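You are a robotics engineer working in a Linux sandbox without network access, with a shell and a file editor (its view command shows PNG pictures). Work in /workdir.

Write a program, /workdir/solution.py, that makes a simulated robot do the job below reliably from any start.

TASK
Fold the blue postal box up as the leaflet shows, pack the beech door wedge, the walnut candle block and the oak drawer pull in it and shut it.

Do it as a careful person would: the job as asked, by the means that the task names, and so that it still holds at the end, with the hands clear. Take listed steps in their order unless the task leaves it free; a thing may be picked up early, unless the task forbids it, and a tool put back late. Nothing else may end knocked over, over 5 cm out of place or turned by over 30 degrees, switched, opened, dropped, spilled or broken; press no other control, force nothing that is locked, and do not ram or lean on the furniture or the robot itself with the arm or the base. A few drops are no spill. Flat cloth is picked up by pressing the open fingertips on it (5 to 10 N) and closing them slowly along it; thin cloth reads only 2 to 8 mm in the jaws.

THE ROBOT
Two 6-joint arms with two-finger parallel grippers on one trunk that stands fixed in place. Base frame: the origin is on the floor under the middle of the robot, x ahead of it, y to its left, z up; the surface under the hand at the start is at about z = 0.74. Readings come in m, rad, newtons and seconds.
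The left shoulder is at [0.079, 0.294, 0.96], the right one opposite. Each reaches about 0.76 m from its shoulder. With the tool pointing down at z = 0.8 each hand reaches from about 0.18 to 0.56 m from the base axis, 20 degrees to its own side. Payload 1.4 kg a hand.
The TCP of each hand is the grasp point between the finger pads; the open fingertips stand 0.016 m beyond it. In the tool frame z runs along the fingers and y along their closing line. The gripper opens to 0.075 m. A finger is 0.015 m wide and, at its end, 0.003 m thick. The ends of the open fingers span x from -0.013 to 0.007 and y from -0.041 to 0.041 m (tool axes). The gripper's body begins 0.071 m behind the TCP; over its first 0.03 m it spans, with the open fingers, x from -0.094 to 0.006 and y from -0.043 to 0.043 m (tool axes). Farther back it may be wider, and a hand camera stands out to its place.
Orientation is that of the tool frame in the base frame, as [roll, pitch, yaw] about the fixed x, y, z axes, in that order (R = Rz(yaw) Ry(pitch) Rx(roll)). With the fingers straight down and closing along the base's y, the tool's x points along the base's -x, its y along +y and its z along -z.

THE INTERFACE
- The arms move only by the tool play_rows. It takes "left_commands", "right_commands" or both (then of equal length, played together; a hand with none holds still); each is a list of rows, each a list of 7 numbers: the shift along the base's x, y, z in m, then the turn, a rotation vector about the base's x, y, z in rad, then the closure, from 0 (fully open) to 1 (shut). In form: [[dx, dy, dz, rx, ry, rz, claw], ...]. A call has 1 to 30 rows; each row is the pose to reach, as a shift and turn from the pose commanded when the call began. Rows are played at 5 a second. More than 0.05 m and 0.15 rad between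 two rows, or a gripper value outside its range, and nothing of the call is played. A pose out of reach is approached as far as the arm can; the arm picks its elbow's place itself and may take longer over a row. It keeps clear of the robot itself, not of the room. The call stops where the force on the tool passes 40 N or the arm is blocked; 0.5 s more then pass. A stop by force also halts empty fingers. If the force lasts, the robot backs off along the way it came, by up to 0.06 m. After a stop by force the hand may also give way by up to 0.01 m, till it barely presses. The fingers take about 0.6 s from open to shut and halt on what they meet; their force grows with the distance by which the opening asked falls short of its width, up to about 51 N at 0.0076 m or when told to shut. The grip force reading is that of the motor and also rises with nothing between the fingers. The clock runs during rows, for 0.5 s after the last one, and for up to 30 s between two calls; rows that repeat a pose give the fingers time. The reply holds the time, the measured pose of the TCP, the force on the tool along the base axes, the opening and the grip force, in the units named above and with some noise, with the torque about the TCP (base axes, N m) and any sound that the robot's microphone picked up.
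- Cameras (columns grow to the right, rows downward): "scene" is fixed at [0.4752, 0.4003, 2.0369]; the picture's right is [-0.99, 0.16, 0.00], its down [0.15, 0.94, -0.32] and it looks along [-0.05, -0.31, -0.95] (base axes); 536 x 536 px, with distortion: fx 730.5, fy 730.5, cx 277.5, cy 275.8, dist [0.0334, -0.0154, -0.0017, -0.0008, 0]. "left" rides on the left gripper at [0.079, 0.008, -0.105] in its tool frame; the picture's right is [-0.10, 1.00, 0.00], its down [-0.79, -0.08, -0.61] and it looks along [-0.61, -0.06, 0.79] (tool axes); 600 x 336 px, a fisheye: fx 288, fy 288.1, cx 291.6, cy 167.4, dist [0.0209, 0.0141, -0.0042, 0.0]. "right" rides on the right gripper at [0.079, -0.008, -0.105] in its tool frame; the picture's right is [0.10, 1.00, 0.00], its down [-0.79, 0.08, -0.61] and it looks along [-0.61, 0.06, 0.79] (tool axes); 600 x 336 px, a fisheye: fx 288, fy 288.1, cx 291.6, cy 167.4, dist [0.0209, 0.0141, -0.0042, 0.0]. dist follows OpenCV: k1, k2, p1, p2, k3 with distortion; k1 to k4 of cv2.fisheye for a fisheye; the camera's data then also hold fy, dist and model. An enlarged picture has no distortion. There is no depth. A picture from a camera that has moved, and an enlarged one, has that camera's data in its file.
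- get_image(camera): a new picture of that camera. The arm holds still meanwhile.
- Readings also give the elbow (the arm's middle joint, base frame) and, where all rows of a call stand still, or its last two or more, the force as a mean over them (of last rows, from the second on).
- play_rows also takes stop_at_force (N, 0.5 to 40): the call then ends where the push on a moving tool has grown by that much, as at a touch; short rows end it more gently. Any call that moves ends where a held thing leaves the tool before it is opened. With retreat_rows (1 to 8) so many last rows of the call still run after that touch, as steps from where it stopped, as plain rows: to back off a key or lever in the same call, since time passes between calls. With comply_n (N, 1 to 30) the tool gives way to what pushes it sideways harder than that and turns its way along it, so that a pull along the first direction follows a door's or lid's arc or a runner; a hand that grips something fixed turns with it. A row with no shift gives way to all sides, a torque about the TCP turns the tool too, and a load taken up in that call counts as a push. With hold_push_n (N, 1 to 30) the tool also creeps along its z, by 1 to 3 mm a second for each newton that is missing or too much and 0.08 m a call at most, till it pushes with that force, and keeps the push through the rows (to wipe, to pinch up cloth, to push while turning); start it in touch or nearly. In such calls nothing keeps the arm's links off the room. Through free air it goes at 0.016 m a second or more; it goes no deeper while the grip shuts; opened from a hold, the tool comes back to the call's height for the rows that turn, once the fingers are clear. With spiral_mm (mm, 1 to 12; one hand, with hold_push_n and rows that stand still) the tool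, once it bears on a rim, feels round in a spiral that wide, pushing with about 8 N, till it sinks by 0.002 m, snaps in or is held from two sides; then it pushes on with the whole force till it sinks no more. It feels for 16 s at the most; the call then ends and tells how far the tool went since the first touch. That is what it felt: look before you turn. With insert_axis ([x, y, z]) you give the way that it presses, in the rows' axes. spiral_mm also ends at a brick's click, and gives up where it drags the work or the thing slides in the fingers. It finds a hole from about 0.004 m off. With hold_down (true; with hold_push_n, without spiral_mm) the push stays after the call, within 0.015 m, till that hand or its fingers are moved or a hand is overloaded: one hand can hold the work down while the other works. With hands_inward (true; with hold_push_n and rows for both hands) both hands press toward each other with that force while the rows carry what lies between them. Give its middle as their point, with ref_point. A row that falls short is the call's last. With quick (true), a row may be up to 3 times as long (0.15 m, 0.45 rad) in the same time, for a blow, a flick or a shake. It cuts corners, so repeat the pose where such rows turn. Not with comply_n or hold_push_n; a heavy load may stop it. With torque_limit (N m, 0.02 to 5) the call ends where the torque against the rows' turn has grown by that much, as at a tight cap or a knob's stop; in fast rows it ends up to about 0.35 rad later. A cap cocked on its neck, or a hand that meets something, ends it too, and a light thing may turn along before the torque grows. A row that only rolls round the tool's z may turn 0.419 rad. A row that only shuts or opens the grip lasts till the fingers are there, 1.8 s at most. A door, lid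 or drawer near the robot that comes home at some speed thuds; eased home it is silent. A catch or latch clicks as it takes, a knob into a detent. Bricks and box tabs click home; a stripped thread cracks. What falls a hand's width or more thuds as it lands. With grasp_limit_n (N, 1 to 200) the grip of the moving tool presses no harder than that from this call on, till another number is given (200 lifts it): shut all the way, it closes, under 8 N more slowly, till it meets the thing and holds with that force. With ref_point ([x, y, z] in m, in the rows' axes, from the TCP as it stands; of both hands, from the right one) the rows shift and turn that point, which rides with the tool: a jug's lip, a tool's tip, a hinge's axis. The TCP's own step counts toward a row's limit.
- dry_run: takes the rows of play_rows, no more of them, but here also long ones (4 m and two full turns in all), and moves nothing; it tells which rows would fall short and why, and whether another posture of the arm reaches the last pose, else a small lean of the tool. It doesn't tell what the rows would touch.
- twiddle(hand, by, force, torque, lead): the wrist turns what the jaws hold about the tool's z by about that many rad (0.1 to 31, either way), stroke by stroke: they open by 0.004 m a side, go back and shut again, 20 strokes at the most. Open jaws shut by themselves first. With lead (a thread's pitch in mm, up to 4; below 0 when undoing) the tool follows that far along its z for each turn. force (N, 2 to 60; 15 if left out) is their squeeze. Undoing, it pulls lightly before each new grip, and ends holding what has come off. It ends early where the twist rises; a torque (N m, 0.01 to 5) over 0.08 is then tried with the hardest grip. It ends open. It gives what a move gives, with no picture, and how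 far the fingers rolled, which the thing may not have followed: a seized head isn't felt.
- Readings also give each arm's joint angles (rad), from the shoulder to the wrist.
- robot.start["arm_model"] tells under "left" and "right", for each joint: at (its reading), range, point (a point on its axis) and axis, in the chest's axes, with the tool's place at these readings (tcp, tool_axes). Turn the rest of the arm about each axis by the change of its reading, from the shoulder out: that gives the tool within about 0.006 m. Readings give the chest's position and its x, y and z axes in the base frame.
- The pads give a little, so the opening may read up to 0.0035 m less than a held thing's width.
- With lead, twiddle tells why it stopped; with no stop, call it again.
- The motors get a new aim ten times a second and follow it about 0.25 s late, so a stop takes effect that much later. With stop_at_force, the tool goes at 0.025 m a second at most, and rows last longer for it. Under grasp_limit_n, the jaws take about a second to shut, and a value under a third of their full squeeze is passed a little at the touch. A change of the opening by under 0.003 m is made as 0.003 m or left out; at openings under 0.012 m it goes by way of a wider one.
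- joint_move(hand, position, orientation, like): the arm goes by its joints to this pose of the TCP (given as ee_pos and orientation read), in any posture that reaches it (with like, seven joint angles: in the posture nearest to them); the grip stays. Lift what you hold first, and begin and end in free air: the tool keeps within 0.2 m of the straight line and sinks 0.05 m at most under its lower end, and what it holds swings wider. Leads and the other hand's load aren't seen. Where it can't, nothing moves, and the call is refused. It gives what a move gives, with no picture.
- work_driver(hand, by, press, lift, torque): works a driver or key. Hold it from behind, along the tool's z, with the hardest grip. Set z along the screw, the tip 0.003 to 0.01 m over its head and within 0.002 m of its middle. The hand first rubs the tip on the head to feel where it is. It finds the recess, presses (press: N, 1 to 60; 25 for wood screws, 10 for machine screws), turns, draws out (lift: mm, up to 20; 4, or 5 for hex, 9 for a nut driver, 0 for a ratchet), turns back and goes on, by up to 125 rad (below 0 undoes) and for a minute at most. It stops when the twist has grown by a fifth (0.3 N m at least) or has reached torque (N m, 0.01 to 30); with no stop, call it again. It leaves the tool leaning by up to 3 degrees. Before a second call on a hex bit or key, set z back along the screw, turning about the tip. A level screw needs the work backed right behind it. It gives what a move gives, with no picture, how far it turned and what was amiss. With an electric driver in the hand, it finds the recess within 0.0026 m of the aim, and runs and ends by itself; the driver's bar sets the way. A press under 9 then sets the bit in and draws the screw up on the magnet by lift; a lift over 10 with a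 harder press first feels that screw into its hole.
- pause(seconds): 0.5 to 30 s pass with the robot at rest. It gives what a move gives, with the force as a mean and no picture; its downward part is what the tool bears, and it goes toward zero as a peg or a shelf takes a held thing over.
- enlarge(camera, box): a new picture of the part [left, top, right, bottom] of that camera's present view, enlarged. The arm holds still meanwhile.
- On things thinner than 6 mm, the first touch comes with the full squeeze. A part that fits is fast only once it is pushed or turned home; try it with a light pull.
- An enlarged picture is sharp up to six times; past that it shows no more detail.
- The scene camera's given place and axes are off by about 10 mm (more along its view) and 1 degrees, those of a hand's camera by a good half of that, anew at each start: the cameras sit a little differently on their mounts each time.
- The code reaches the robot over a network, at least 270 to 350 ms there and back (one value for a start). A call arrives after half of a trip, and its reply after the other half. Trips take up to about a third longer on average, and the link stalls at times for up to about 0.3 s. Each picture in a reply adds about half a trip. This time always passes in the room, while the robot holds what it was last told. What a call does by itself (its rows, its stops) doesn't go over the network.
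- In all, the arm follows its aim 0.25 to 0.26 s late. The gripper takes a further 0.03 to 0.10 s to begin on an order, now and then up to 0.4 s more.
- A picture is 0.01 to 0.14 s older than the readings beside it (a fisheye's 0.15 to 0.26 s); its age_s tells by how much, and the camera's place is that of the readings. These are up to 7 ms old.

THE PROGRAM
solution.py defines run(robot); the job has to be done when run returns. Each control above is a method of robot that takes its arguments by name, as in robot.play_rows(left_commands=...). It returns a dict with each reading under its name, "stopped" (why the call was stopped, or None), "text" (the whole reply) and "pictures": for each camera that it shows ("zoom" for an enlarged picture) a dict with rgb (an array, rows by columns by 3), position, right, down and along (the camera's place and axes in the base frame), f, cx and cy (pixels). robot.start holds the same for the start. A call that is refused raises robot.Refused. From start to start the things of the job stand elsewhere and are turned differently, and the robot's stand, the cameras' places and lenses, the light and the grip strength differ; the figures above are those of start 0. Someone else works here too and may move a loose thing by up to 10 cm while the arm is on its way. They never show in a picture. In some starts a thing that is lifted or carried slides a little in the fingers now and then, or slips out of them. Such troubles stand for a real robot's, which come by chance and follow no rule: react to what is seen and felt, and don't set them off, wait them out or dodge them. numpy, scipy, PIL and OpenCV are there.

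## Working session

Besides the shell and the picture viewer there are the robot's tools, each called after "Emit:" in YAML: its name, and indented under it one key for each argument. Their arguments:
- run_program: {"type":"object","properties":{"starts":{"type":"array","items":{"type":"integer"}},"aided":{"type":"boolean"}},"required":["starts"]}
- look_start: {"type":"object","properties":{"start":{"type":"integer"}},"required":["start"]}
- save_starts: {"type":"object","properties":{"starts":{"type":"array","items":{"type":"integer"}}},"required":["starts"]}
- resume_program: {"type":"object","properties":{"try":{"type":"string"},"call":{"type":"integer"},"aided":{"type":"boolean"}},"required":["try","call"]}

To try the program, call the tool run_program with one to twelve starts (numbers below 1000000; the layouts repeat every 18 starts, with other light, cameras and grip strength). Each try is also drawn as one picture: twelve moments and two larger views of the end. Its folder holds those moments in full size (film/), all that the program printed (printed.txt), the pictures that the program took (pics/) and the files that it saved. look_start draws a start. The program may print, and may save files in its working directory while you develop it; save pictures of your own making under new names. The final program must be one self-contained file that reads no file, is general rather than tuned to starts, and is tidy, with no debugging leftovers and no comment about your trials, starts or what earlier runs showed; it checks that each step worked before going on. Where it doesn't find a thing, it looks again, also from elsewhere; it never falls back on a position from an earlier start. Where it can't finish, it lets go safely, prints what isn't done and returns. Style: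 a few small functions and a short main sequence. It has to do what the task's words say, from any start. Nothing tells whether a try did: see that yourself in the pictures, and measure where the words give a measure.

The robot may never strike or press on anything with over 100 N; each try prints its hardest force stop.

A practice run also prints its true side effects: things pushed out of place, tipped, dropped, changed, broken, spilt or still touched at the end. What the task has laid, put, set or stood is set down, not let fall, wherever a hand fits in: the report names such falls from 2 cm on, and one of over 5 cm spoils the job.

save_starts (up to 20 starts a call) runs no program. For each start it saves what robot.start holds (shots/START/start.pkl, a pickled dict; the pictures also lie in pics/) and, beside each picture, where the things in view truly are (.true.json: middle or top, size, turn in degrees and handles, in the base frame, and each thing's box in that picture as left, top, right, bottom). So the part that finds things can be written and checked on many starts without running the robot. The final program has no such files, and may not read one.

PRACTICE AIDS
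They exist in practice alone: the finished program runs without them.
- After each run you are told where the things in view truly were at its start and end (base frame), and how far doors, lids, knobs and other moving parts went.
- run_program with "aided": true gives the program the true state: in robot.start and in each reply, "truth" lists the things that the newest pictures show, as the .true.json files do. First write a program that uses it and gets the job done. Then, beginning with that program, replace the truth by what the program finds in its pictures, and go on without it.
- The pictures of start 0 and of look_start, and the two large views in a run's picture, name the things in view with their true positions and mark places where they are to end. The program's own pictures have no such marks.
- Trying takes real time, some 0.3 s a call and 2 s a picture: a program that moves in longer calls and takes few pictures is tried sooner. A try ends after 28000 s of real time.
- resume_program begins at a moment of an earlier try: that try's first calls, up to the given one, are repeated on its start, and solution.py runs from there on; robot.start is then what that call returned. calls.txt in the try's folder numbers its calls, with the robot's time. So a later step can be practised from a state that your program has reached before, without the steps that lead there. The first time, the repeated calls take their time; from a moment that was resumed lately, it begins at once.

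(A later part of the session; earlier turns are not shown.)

```bash
cd /workdir && wc -l src/* && cat src/a_base.py src/b_arm.py
```

```text
   105 src/a_base.py
   149 src/b_arm.py
    60 src/c_cam.py
   112 src/d_box.py
   157 src/dev.py
   310 src/e_see.py
   161 src/f_move.py
    61 src/g_shape.py
   173 src/h_plan.py
   216 src/i_bench.py
   114 src/j_setup.py
   384 src/k_fold.py
   207 src/l_pack.py
   134 src/m_lid.py
    39 src/n_main.py
  2382 total
from collections import namedtuple
from contextlib import suppress
from copy import copy
from functools import partial
from itertools import dropwhile, product

import cv2
import numpy as np
from scipy.ndimage import map_coordinates
from scipy.optimize import least_squares
from scipy.spatial.transform import Rotation

TABLE = 0.74
CARD = 0.003
TIP = 0.018                      # where the fingertips touch, beyond the TCP
JAW = 0.075
X, Y, Z = np.eye(3)
rad = np.radians


class Failed(Exception):
    """A step of the job can't be done."""


# ---------------------------------------------------------------- poses

def turn(vector):
    return Rotation.from_rotvec(vector).as_matrix()


def turn_of(R):
    return Rotation.from_matrix(R).as_rotvec()


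def about(axis, angle):
    """Rotations about the x, y or z axis (0, 1, 2) by an array of angles."""
    i, j = (axis + 1) % 3, (axis + 2) % 3
    R = np.zeros(np.shape(angle) + (3, 3))
    R[..., axis, axis] = 1
    R[..., i, i] = R[..., j, j] = np.cos(angle)
    R[..., j, i] = np.sin(angle)
    R[..., i, j] = -R[..., j, i]
    return R


def pose(R=np.eye(3), p=np.zeros(3)):
    R, p = np.asarray(R, float), np.asarray(p, float)
    T = np.zeros(np.broadcast_shapes(R.shape[:-2], p.shape[:-1]) + (4, 4))
    T[..., :3, :3], T[..., :3, 3], T[..., 3, 3] = R, p, 1
    return T


def small_pose(x):
    return pose(turn(x[3:6]), x[:3])


def flat_pose(x, y, yaw):
    return pose(about(2, yaw), np.stack([x, y, TABLE + 0 * x], -1))


def raised(T, height):
    return pose(p=height * Z) @ T


def backed(T, by):
    return T @ pose(p=-by * Z)


def apply(T, points):
    return np.asarray(points) @ np.swapaxes(T[..., :3, :3], -1, -2) + (T[..., None, :3, 3] if T.ndim > 2 else T[:3, 3])


def unit(v):
    return v / np.linalg.norm(v, axis=-1, keepdims=True)


def heading(angle):
    return np.stack([np.cos(angle), np.sin(angle), 0 * angle], -1)


def azimuth(v):
    return np.arctan2(v[..., 1], v[..., 0])


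def wrap(angle):
    return (angle + np.pi) % (2 * np.pi) - np.pi


def upright(yaw):
    """Fingers down, with the camera's side of the hand toward the heading yaw."""
    return about(2, yaw) @ np.diag([1.0, -1.0, -1.0])


def leaning(yaw, toward, lean):
    """As upright, with the hand's top leant toward a heading."""
    return about(2, toward) @ about(1, lean) @ upright(yaw - toward)


def wrench(push, R=np.eye(3)):
    """A force followed by a torque (none, if only a force is given), turned by R."""
    push = np.asarray(push, float)
    return np.concatenate([push[..., :3] @ R.T, push[..., 3:] @ R.T if push.shape[-1] > 3 else 0 * push], -1)


inv = np.linalg.inv


# ---------------------------------------------------------------- arms

JOINTS = [0, 1, 3, 4, 5, 6]
# Spread of an arm's unknowns: joint zeros, foot pose, camera pose, play, sag and the links' lengths.
ARM_SPREAD = np.array([[.02, .03, .03, .04, .04, .04], [.007] * 3 + [.012] * 3,
                       [.005, .005, .01] + [.008] * 3, [.002] * 6, [0, .01, .01, .01, .01, 0], [.001, .003, .003, .001, 0, 0]])
PLAY = -0.002
# In rad: each joint's friction, its growth with the load (N m), and the sag with that load.
FRICTION = np.array([[8.2, 8, 6, 11.5, 12, 12.7], [0, 2.1, 2.3, 4, 13, 0], [0, -0.4, -0.6, 0, 0, 0]]) / 1e3
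STIFFNESS = np.array([80.0, 80, 80, 10, 10, 10])    # of the joints, N m / rad


class Arm:
    """One arm: its kinematics, their measured errors, and the friction of its joints."""
    load = np.zeros((0, 4))      # balls that fill what the hand carries

    def __init__(self, start, side):
        model = start["arm_model"][side]
        point, axes = np.array(model["point"])[JOINTS], np.array(model["tool_axes"])
        self.side, self.sign = side, np.sign(model["axis"][0][2])
        self.range = np.array(model["range"])[JOINTS]
        self.q = np.array(model["at"])[JOINTS]
        self.foot = np.r_[point[0, :2], point[1, 2]] + start["chest position"]
        wrist = point[5] + axes[2] * (axes[2] @ (point[4] - point[5]))
        self.links = np.linalg.norm([np.r_[(point[1] - point[0])[:2], 0], point[2] - point[1],
                                     point[3] - point[2], wrist - point[3]], axis=1)
        self.crook = self.q[1] + self.q[2] - np.arccos(unit(point[3] - point[2])[2])
        self.reach = axes @ (model["tcp"] - wrist) + TIP * Z
        seen = camera_pose(start["pictures"][side])
        self.mount = inv(self.read(self.q)) @ seen
        outward = np.sign(self.foot[1])      # at rest the arm swings out, the farther if the scene camera looks past it
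        self.aside = outward * (1.55 if outward * start["pictures"]["scene"]["position"][1] > 0.55 else 0.75)
        self.error = 0 * ARM_SPREAD
        self.aim, self.goal = self.q.copy(), self.q.copy()
        self.way = np.zeros(6)
        self.claw, self.width, self.force, self.push = 0.0, JAW, np.zeros(3), np.zeros(6)

    def skeleton(self, q, longer=0):
        """Shoulder, elbow, forearm's end and wrist, and the tool's axes, for joint angles q."""
        swing = about(2, self.sign * q[..., 0])
        pitch = np.cumsum(q[..., 1:4], -1)
        angles = np.concatenate([np.full_like(q[..., :1], np.pi / 2), pitch - [0, self.crook, 0]], -1)
        bones = np.stack([np.sin(angles), 0 * angles, np.cos(angles)], -1) * (self.links + longer)[:, None]
        R = (swing @ about(1, pitch[..., 2]) @ about(0, self.sign * (q[..., 4] - np.pi / 2))
             @ about(2, self.sign * q[..., 5]))
        return np.cumsum(bones, -2) @ np.swapaxes(swing, -1, -2) + self.foot, R

    def read(self, q, longer=0):
        """The fingertips' pose as the motors have it."""
        points, R = self.skeleton(q, longer)
        return pose(R, points[..., 3, :] + R @ self.reach)

    def bend(self, q, way, error):
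        """How far the joints truly stand from their readings."""
        pitch = np.cumsum(q[..., 1:4], -1) - [0, self.crook, 0]
        lever = np.sin(pitch)
        load = np.stack([0 * q[..., 0], lever[..., 0] + lever[..., 1], lever[..., 1], lever[..., 2],
                         (q[..., 4] - np.pi / 2) * np.cos(pitch[..., 2]), 0 * q[..., 0]], -1)
        return error[0] + (error[3] + PLAY) * way + error[4] * load

    def footing(self, error):
        return pose(p=self.foot) @ small_pose(error[1]) @ pose(p=-self.foot)

    def tip(self, q=None, way=None, error=None):
        """The fingertips' true pose."""
        q, way = (self.q, self.way) if q is None else (q, 0 if way is None else way)
        error = self.error if error is None else error
        return self.footing(error) @ self.read(q + self.bend(q, way, error), error[5, :4])

    def camera(self, q=None, way=None):
        return self.tip(q, way) @ self.mount @ small_pose(self.error[2])

    def solve(self, T):
        """Joint readings for true fingertip poses, and how far inside their ranges they stay."""
        T = inv(self.footing(self.error)) @ T
        wrist = T[..., :3, 3] - T[..., :3, :3] @ self.reach - self.foot
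        swing = azimuth(wrist)
        M = about(2, -swing) @ T[..., :3, :3]
        pitch = np.arctan2(M[..., 0, 2], M[..., 2, 2]) % (2 * np.pi)
        out, upper, fore, last = self.links + self.error[5, :4]
        r = np.hypot(wrist[..., 0], wrist[..., 1]) - out - last * np.sin(pitch)
        h = wrist[..., 2] - last * np.cos(pitch)
        cosine = (r * r + h * h - upper ** 2 - fore ** 2) / (2 * upper * fore)
        elbow = np.arccos(np.clip(cosine, -1, 1))
        shoulder = np.arctan2(r, h) - np.arctan2(fore * np.sin(elbow), upper + fore * np.cos(elbow))
        q = np.stack([self.sign * swing, shoulder, elbow + self.crook, pitch - shoulder - elbow - self.crook,
                      np.pi / 2 - self.sign * np.arcsin(np.clip(M[..., 1, 2], -1, 1)),
                      self.sign * np.arctan2(M[..., 1, 0], M[..., 1, 1])], -1)
        q = q - self.bend(q - self.error[0], 0, self.error)
        return q, self.margin(q) - 5 * np.maximum(cosine - 1, 0)

    def margin(self, q):
        """How far joint angles stay inside their ranges, and from a stretched elbow."""
        inside = np.minimum(q - self.range[:, 0], self.range[:, 1] - q).min(-1)
        return np.minimum(inside, q[..., 2] - self.crook - 0.3)

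    def strain(self, q, push):
        """How far the aims must lie beyond the joints for the fingertips to give a force and a torque."""
        T, nudged = self.read(q)[..., None, :, :], self.read(q[..., None, :] + 1e-5 * np.eye(6))
        spin = (nudged[..., :3, :3] @ np.swapaxes(T[..., :3, :3], -1, -2))[..., [2, 0, 1], [1, 2, 0]]
        levers = np.concatenate([nudged[..., :3, 3] - T[..., :3, 3], spin], -1) / 1e-5
        return (levers * wrench(push)[..., None, :]).sum(-1) / STIFFNESS

    def lag(self, q, way):
        """How far the joints stay behind their aims: their friction grows with the weight they bear."""
        points, R = self.skeleton(q)
        out = heading(self.sign * q[0])
        shoulder, elbow, fore, wrist = points @ out
        hand = wrist + 0.07 * R[:, 2] @ out
        forearm = 9.8 * (hand - elbow) + 7.8 * (fore - elbow)
        load = np.array([0, forearm + 29.4 * (elbow - shoulder), forearm, 9.8 * (hand - fore),
                         0.7 * R[:, 2] @ np.cross(Z, out), 0])
        return way * (FRICTION[0] + FRICTION[1] * np.abs(load)) + FRICTION[2] * load

    def aims(self, path):
        """Motor aims that make the joints follow a path in spite of their friction."""
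        at, aims = self.goal, []
        for q in path:
            moved = np.abs(q - at) > 0.0015
            self.way = np.where(moved, np.sign(q - at), self.way)
            at = np.where(moved, q, at)
            aims.append(q + self.lag(q, self.way) - (self.error[3] + PLAY) * self.way)
        return np.array(aims)

    def nudged(self, q):
        """Aims for a small correction of an arm that stands free."""
        short = q - (self.error[3] + PLAY) * self.way - self.q
        way = np.where(np.abs(short) > 0.0025, np.sign(short), 0)
        back = self.q + 0.5 * short + 0.9 * self.lag(q, way)
        aim = np.where(way == 0, self.aim, np.where(way == self.way, self.aim + 0.9 * short, back))
        self.way = np.where(way == 0, self.way, way)
        return aim

    def rows(self, aims, claws):
        tcp = self.read(np.vstack([self.aim, aims])) @ pose(p=-TIP * Z)
        turns = turn_of(tcp[1:, :3, :3] @ tcp[0, :3, :3].T)
        return np.c_[tcp[1:, :3, 3] - tcp[0, :3, 3], turns, claws].tolist()

    def rest(self):
        """After a stop the motors aim at where the joints are."""
        self.aim, self.goal, self.push = self.q.copy(), self.q.copy(), np.zeros(6)

    def take(self, reply):
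        if self.side + "_joint angles" in reply:
            self.q = np.array(reply[self.side + "_joint angles"])[JOINTS]
            self.width = reply[self.side + "_grip_width"]
            self.force = np.array(reply[self.side + "_force"])
```

```bash
cd /workdir && cat src/d_box.py src/f_move.py
```

```text
# ---------------------------------------------------------------- the box

def mirrored(half):
    return half + [(-u, v) for u, v in half[::-1]]


def box_panels():
    """Name: (parent, a point of the crease, outward direction, outline), flat, from the floor's middle.

    u runs across the blank and v toward the lid; the figures are in mm."""
    panels = {
        "floor": (None, (0, 0), (0, 1), mirrored([(86.5, -81.5), (86.5, 81.5)])),
        "front": ("floor", (0, -81.5), (0, -1), mirrored([(88, -132.3), (88, -81.5)])),
        "rim": ("front", (0, -132.3), (0, -1), mirrored([(84, -139.2), (84, -132.3)])),
        "inner": ("rim", (0, -139.2), (0, -1), mirrored([(80.9, -188.3), (83.7, -139.2)])),
        "back": ("floor", (0, 81.5), (0, 1), mirrored([(86.4, 81.5), (86.4, 132.5)])),
        "lid": ("back", (0, 132.5), (0, 1), mirrored([(82.5, 132.5), (82.5, 285.3)])),
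        "flap": ("lid", (0, 285.3), (0, 1), mirrored([(77, 285.3), (65.5, 327.5)]))}
    ear = [(89.8, 78.5), (135.6, 78.5), (135.6, 118), (125.9, 137.3), (89.8, 137.3)]
    wing = [(82, 138.4), (89.5, 139.7), (98.5, 145.6), (106.5, 154), (116, 168.6), (124.6, 185.6),
            (124.6, 261.7), (82, 278)]
    for s, tag in ((1, "+"), (-1, "-")):
        wall = [(86.5, -78.5), (137.4, -78.5), (137.4, 78.5), (86.5, 78.5)]
        panels["side" + tag] = ("floor", (86.5 * s, 0), (s, 0), [(u * s, v) for u, v in wall][::s])
        panels["wing" + tag] = ("lid", (82 * s, 0), (s, 0), [(u * s, v) for u, v in wing][::s])
        for e, end in ((1, "back ear"), (-1, "front ear")):
            panels[end + tag] = ("side" + tag, (0, 78.5 * e), (0, e), [(u * s, v * e) for u, v in ear][::s * e])
    return {name: (parent, np.r_[np.array(at) / 1e3, CARD / 2], np.r_[out, 0.0], np.array(outline) / 1e3)
            for name, (parent, at, out, outline) in panels.items()}


PANELS = box_panels()


class Box:
    """Where the box stands and how far each crease is folded."""

    def __init__(self, T, angles=None):
        self.T, self.angles = T, dict.fromkeys(PANELS, 0.0) | (angles or {})

    def frame(self, name):
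        """Takes points of the flat blank's panel to where they are now."""
        parent, at, out, _ = PANELS[name]
        if parent is None:
            return self.T
        R = turn(np.cross(out, Z) * self.angles[name])
        return self.frame(parent) @ pose(R, at - R @ at)

    def frames(self):
        return np.array([self.frame(name) for name in PANELS])

    def folded(self, angles):
        return Box(self.T, self.angles | angles)

    def crease(self, name):
        """The frame of a panel's crease in that of the box: x leads on into the unfolded panel, z to the inside."""
        parent, at, out, _ = PANELS[name]
        return inv(self.T) @ self.frame(parent) @ pose(np.c_[out, np.cross(Z, out), Z], at)

    def corners(self, names=PANELS):
        """Of these panels, in the box's frame."""
        local = Box(np.eye(4), self.angles)
        return np.vstack([apply(local.frame(n), np.c_[PANELS[n][3], 0 * PANELS[n][3][:, 0]]) for n in names])

    def edges(self):
        """Points along all edges, in the box's frame."""
        return apply(Box(np.eye(4), self.angles).frames()[OWNERS[::5]], EDGES[::5, None, :3])[:, 0]

    def blocks(self, names=PANELS):
        """Blocks round those of these panels that don't lie on the table."""
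        blocks = [(self.frame(n), np.r_[PANELS[n][3].min(0), 0], np.r_[PANELS[n][3].max(0), CARD]) for n in names]
        return [(T, low, high) for T, low, high in blocks if T[2, 2] < 0.99 or T[2, 3] > TABLE + 0.01]


def depth(name):
    """How far a panel reaches from its crease."""
    _, at, out, outline = PANELS[name]
    return ((outline - at[:2]) @ out[:2]).max()


def family(name):
    """A panel and all that hang on it."""
    return [name] + [n for child, panel in PANELS.items() if panel[0] == name for n in family(child)]


def edge_points(name, step=0.005):
    """Points round a flat panel, the outward direction at each, and whether the card is cut there."""
    outline, found = np.pad(PANELS[name][3], ((0, 0), (0, 1))), []
    creases = [panel[1:3] for other, panel in PANELS.items() if panel[0] and name in (other, panel[0])]
    for a, b in zip(outline, np.roll(outline, -1, 0)):
        count, along = int((np.linalg.norm(b - a) - 0.001) / step), unit(b - a)
        cut = not any(abs((a - at) @ out) + abs((b - at) @ out) < 0.002 for at, out in creases)
        for p in (a + b) / 2 + np.outer(np.arange(count) - (count - 1) / 2, along * step):
            if not (p[1] < -0.188 and 0.028 < abs(p[0]) < 0.067):       # the tabs stand out here
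                found.append(np.r_[p, np.cross(along, Z), cut])
    return np.array(found)


def bounds(name):
    """The half planes whose common part is a flat panel."""
    outline = PANELS[name][3]
    normals = unit(np.roll(outline, -1, 0) - outline)[:, ::-1] * [1, -1]
    return np.resize(np.c_[normals, (normals * outline).sum(1)], (8, 3))


NAMES = list(PANELS)
EDGES = np.vstack([edge_points(name) for name in NAMES])
OWNERS = np.concatenate([[k] * len(edge_points(name)) for k, name in enumerate(NAMES)])
BOUNDS = np.array([bounds(name) for name in NAMES])
MOVES = np.array([[name in family(crease) for crease in NAMES[1:]] for name in NAMES])


# ---------------------------------------------------------------- moving

def between(A, B, fractions):
    s = np.asarray(fractions)[:, None]
    return pose(turn(s * turn_of(B[:3, :3] @ A[:3, :3].T)) @ A[:3, :3], A[:3, 3] + s * (B[:3, 3] - A[:3, 3]))


def timed(poses, forces, speed):
    """Poses a row apart along a way through the given ones, and their places among those.

    A repeated pose lasts a row, and a force is built up gently."""
    lengths = [max(np.linalg.norm(B[:3, 3] - A[:3, 3]) / speed, np.linalg.norm(turn_of(B[:3, :3] @ A[:3, :3].T))
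                   / min(0.55, 8 * speed), 0.2 * np.allclose(A, B), 1e-6) for A, B in zip(poses, poses[1:])]
    marks = np.r_[0, np.cumsum(np.maximum(lengths, np.diff(np.sqrt(np.linalg.norm(forces, axis=1) + 1)) / 2.5))]
    steps = np.r_[np.ones(int(np.ceil(marks[-1] * 5 - 0.4))), 0.4]
    times = np.cumsum(steps) / steps.sum() * marks[-1]
    places = np.interp(times, marks, np.arange(len(poses)))
    legs = np.minimum(places.astype(int), len(lengths) - 1)
    return np.array([between(poses[k], poses[k + 1], [s - k])[0] for k, s in zip(legs, places)]), places


def resampled(values, places):
    return np.array([np.interp(places, np.arange(len(values)), column) for column in np.transpose(values)]).T


class Hands:
    """Both arms, moved in true coordinates."""

    def __init__(self, robot):
        self.robot = robot
        self.arms = self.left, self.right = Arm(robot.start, "left"), Arm(robot.start, "right")
        self.clicks, self.astray = 0, set()

    def take(self, reply):
        for arm in self.arms:
            arm.take(reply)
            if reply.get("stopped"):
                arm.rest()
        if reply.get("stopped") or "out of reach" in reply["text"]:
            self.astray = set(self.arms)
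        self.clicks += str(reply.get("heard", "")).count("click")
        return reply

    def play(self, paths, claws=None, pushes=None, **options):
        """Plays joint paths, a row for each entry, for one arm or both."""
        count = max(len(path) for path in paths.values())
        plans = {}
        for arm, path in paths.items():
            index = np.minimum(np.arange(count), len(path) - 1)
            path = np.asarray(path)[index]
            push = np.broadcast_to((pushes or {}).get(arm, 0.0), (index[-1] + 1, 6))[index]
            aims = np.clip(arm.aims(path) + arm.strain(path, push), *(arm.range + [.004, -.004]).T)
            arm.goal, arm.push = path[-1], push[-1]
            plans[arm] = np.c_[aims, np.broadcast_to((claws or {}).get(arm, arm.claw), index[-1] + 1)[index].clip(0, 1)]
        return self.send(plans, **options)

    def send(self, plans, **options):
        plans = spaced(plans)
        for first in range(0, len(next(iter(plans.values()))), 30):
            part = {arm: plan[first:first + 30] for arm, plan in plans.items()}
            rows = {arm.side + "_commands": arm.rows(plan[:, :6], plan[:, 6]) for arm, plan in part.items()}
            reply = self.robot.play_rows(**rows, **options)
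            for arm, plan in part.items():
                arm.aim, arm.claw = plan[-1, :6], plan[-1, 6]
            if self.take(reply)["stopped"]:
                break
        return reply

    def line(self, arm, poses, speed=0.12, width=None, push=np.zeros(3), rest=1, hold=0, **options):
        """Takes the fingertips along straight lines through poses, with an opening and a push at each.

        With hold, the other hand presses down that hard, and against the push."""
        claw = arm.claw if width is None else 1 - np.asarray(width) / JAW
        extras = np.c_[np.broadcast_to(claw, len(poses)), np.broadcast_to(wrench(push), (len(poses), 6))]
        extras = np.vstack([np.r_[arm.claw, arm.push], extras])
        steps, places = timed([arm.tip(arm.goal), *poses], extras[:, 1:4], speed)
        (path, margin), extras = arm.solve(steps), resampled(extras, places)
        if margin[-1] < -0.02:
            raise Failed("a hand can't reach")
        index = np.minimum(np.arange(len(path) + rest), len(path) - 1)
        paths, pushes = {arm: path[index]}, {arm: extras[index, 1:]}
        if hold:
            other = self.other(arm)
            paths[other], pushes[other] = other.goal + 0 * paths[arm], wrench(pushes[arm][:, :3] * [-0.6, -0.6, 0] - hold * Z)
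        return self.play(paths, {arm: extras[index, 0]}, pushes, **options)

    def together(self, ends):
        """Takes both hands at once along short lines, each to a pose with an opening and a push."""
        shares = np.array([0.2, 0.4, 0.6, 0.8, 1, 1])
        return self.play({arm: arm.solve(between(arm.tip(arm.goal), T, shares))[0] for arm, (T, _, _) in ends.items()},
                         {arm: 1 - width / JAW for arm, (_, width, _) in ends.items()},
                         {arm: arm.push + np.outer(shares, push - arm.push) for arm, (_, _, push) in ends.items()})

    def grip(self, arm, width, **options):
        """Opens or shuts the fingers of a hand that stands still."""
        return self.send({arm: np.tile(np.r_[arm.aim, 1 - np.clip(width / JAW, 0, 1)], (2, 1))}, **options)

    def withdraw(self, arm, by):
        """Takes a hand back from what it touches."""
        T = arm.tip()
        self.line(arm, [T, raised(T, 0.005), backed(raised(T, 0.005), by)], 0.1)

    def swing(self, ways, widths=None):
        """Takes arms through free air by their joints, together, through the given joint angles."""
        ways = {arm: np.vstack([arm.goal, way]) for arm, way in ways.items()}
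        fine = np.linspace(0, len(next(iter(ways.values()))) - 1, 121)
        seconds = 1e-6
        for arm, way in ways.items():
            T = arm.read(resampled(way, fine))
            seconds = np.maximum(seconds, np.maximum(
                np.linalg.norm(np.diff(T[:, :3, 3], axis=0), axis=1) / 0.2,
                np.linalg.norm(turn_of(T[1:, :3, :3] @ np.swapaxes(T[:-1, :3, :3], 1, 2)), axis=1) / 0.65))
        steps = np.r_[0.6, np.ones(int(seconds.sum() * 5)), 0.5, 0.2, 0]
        places = np.interp(np.cumsum(steps) / steps.sum() * seconds.sum(), np.r_[0, np.cumsum(seconds)], fine)
        reply = self.play({arm: resampled(way, places) for arm, way in ways.items()},
                          {arm: 1 - width / JAW for arm, width in (widths or {}).items()})
        if reply["stopped"] and "left the tool" not in reply["stopped"]:
            raise Failed("an arm was stopped on its way")
        for arm in ways:
            self.restate(arm)

    def restate(self, arm):
        """After a stop, tells a hand in free air its aim outright, as the rows only count on from the last one."""
        if arm in self.astray:
            T = arm.read(arm.aim) @ pose(p=-TIP * Z)
            self.take(self.robot.joint_move(hand=arm.side, position=T[:3, 3].tolist(), like=np.insert(arm.aim, 2, 0).tolist(),
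                                            orientation=Rotation.from_matrix(T[:3, :3]).as_euler("xyz").tolist()))
            self.astray.discard(arm)

    def other(self, arm):
        return self.left if arm is self.right else self.right

    def settle(self, arm, T, within=0.001, tries=3):
        """Corrects the hand's place in free air till it is within so much of the pose."""
        for _ in range(tries):
            if np.linalg.norm(arm.tip()[:3, 3] - T[:3, 3]) < within:
                break
            self.send({arm: np.tile(np.r_[arm.nudged(arm.solve(T)[0]), arm.claw], (2, 1))})

    def wait(self, seconds):
        self.take(self.robot.pause(seconds=seconds))

    def picture(self, camera):
        return self.take(self.robot.get_image(camera=camera))["pictures"][camera]

    def enlarged(self, box):
        return self.take(self.robot.enlarge(camera="scene", box=[int(edge) for edge in box]))["pictures"]["zoom"]


def spaced(plans):
    """Puts rows in between wherever a step would be too long for the robot."""
    plans = {arm: np.vstack([np.r_[arm.aim, arm.claw], plan]) for arm, plan in plans.items()}
    need = 0
    for arm, plan in plans.items():
        T = arm.read(plan[:, :6]) @ pose(p=-TIP * Z)
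        need = np.maximum.reduce([need + 0 * plan[1:, 0], np.linalg.norm(np.diff(T[:, :3, 3], axis=0), axis=1) / 0.047,
                                  np.linalg.norm(turn_of(T[1:, :3, :3] @ np.swapaxes(T[:-1, :3, :3], 1, 2)), axis=1) / 0.144])
    at = np.concatenate([k + np.arange(1, n + 1) / n for k, n in enumerate(need.astype(int) + 1)])
    return {arm: resampled(plan, at) for arm, plan in plans.items()}
```

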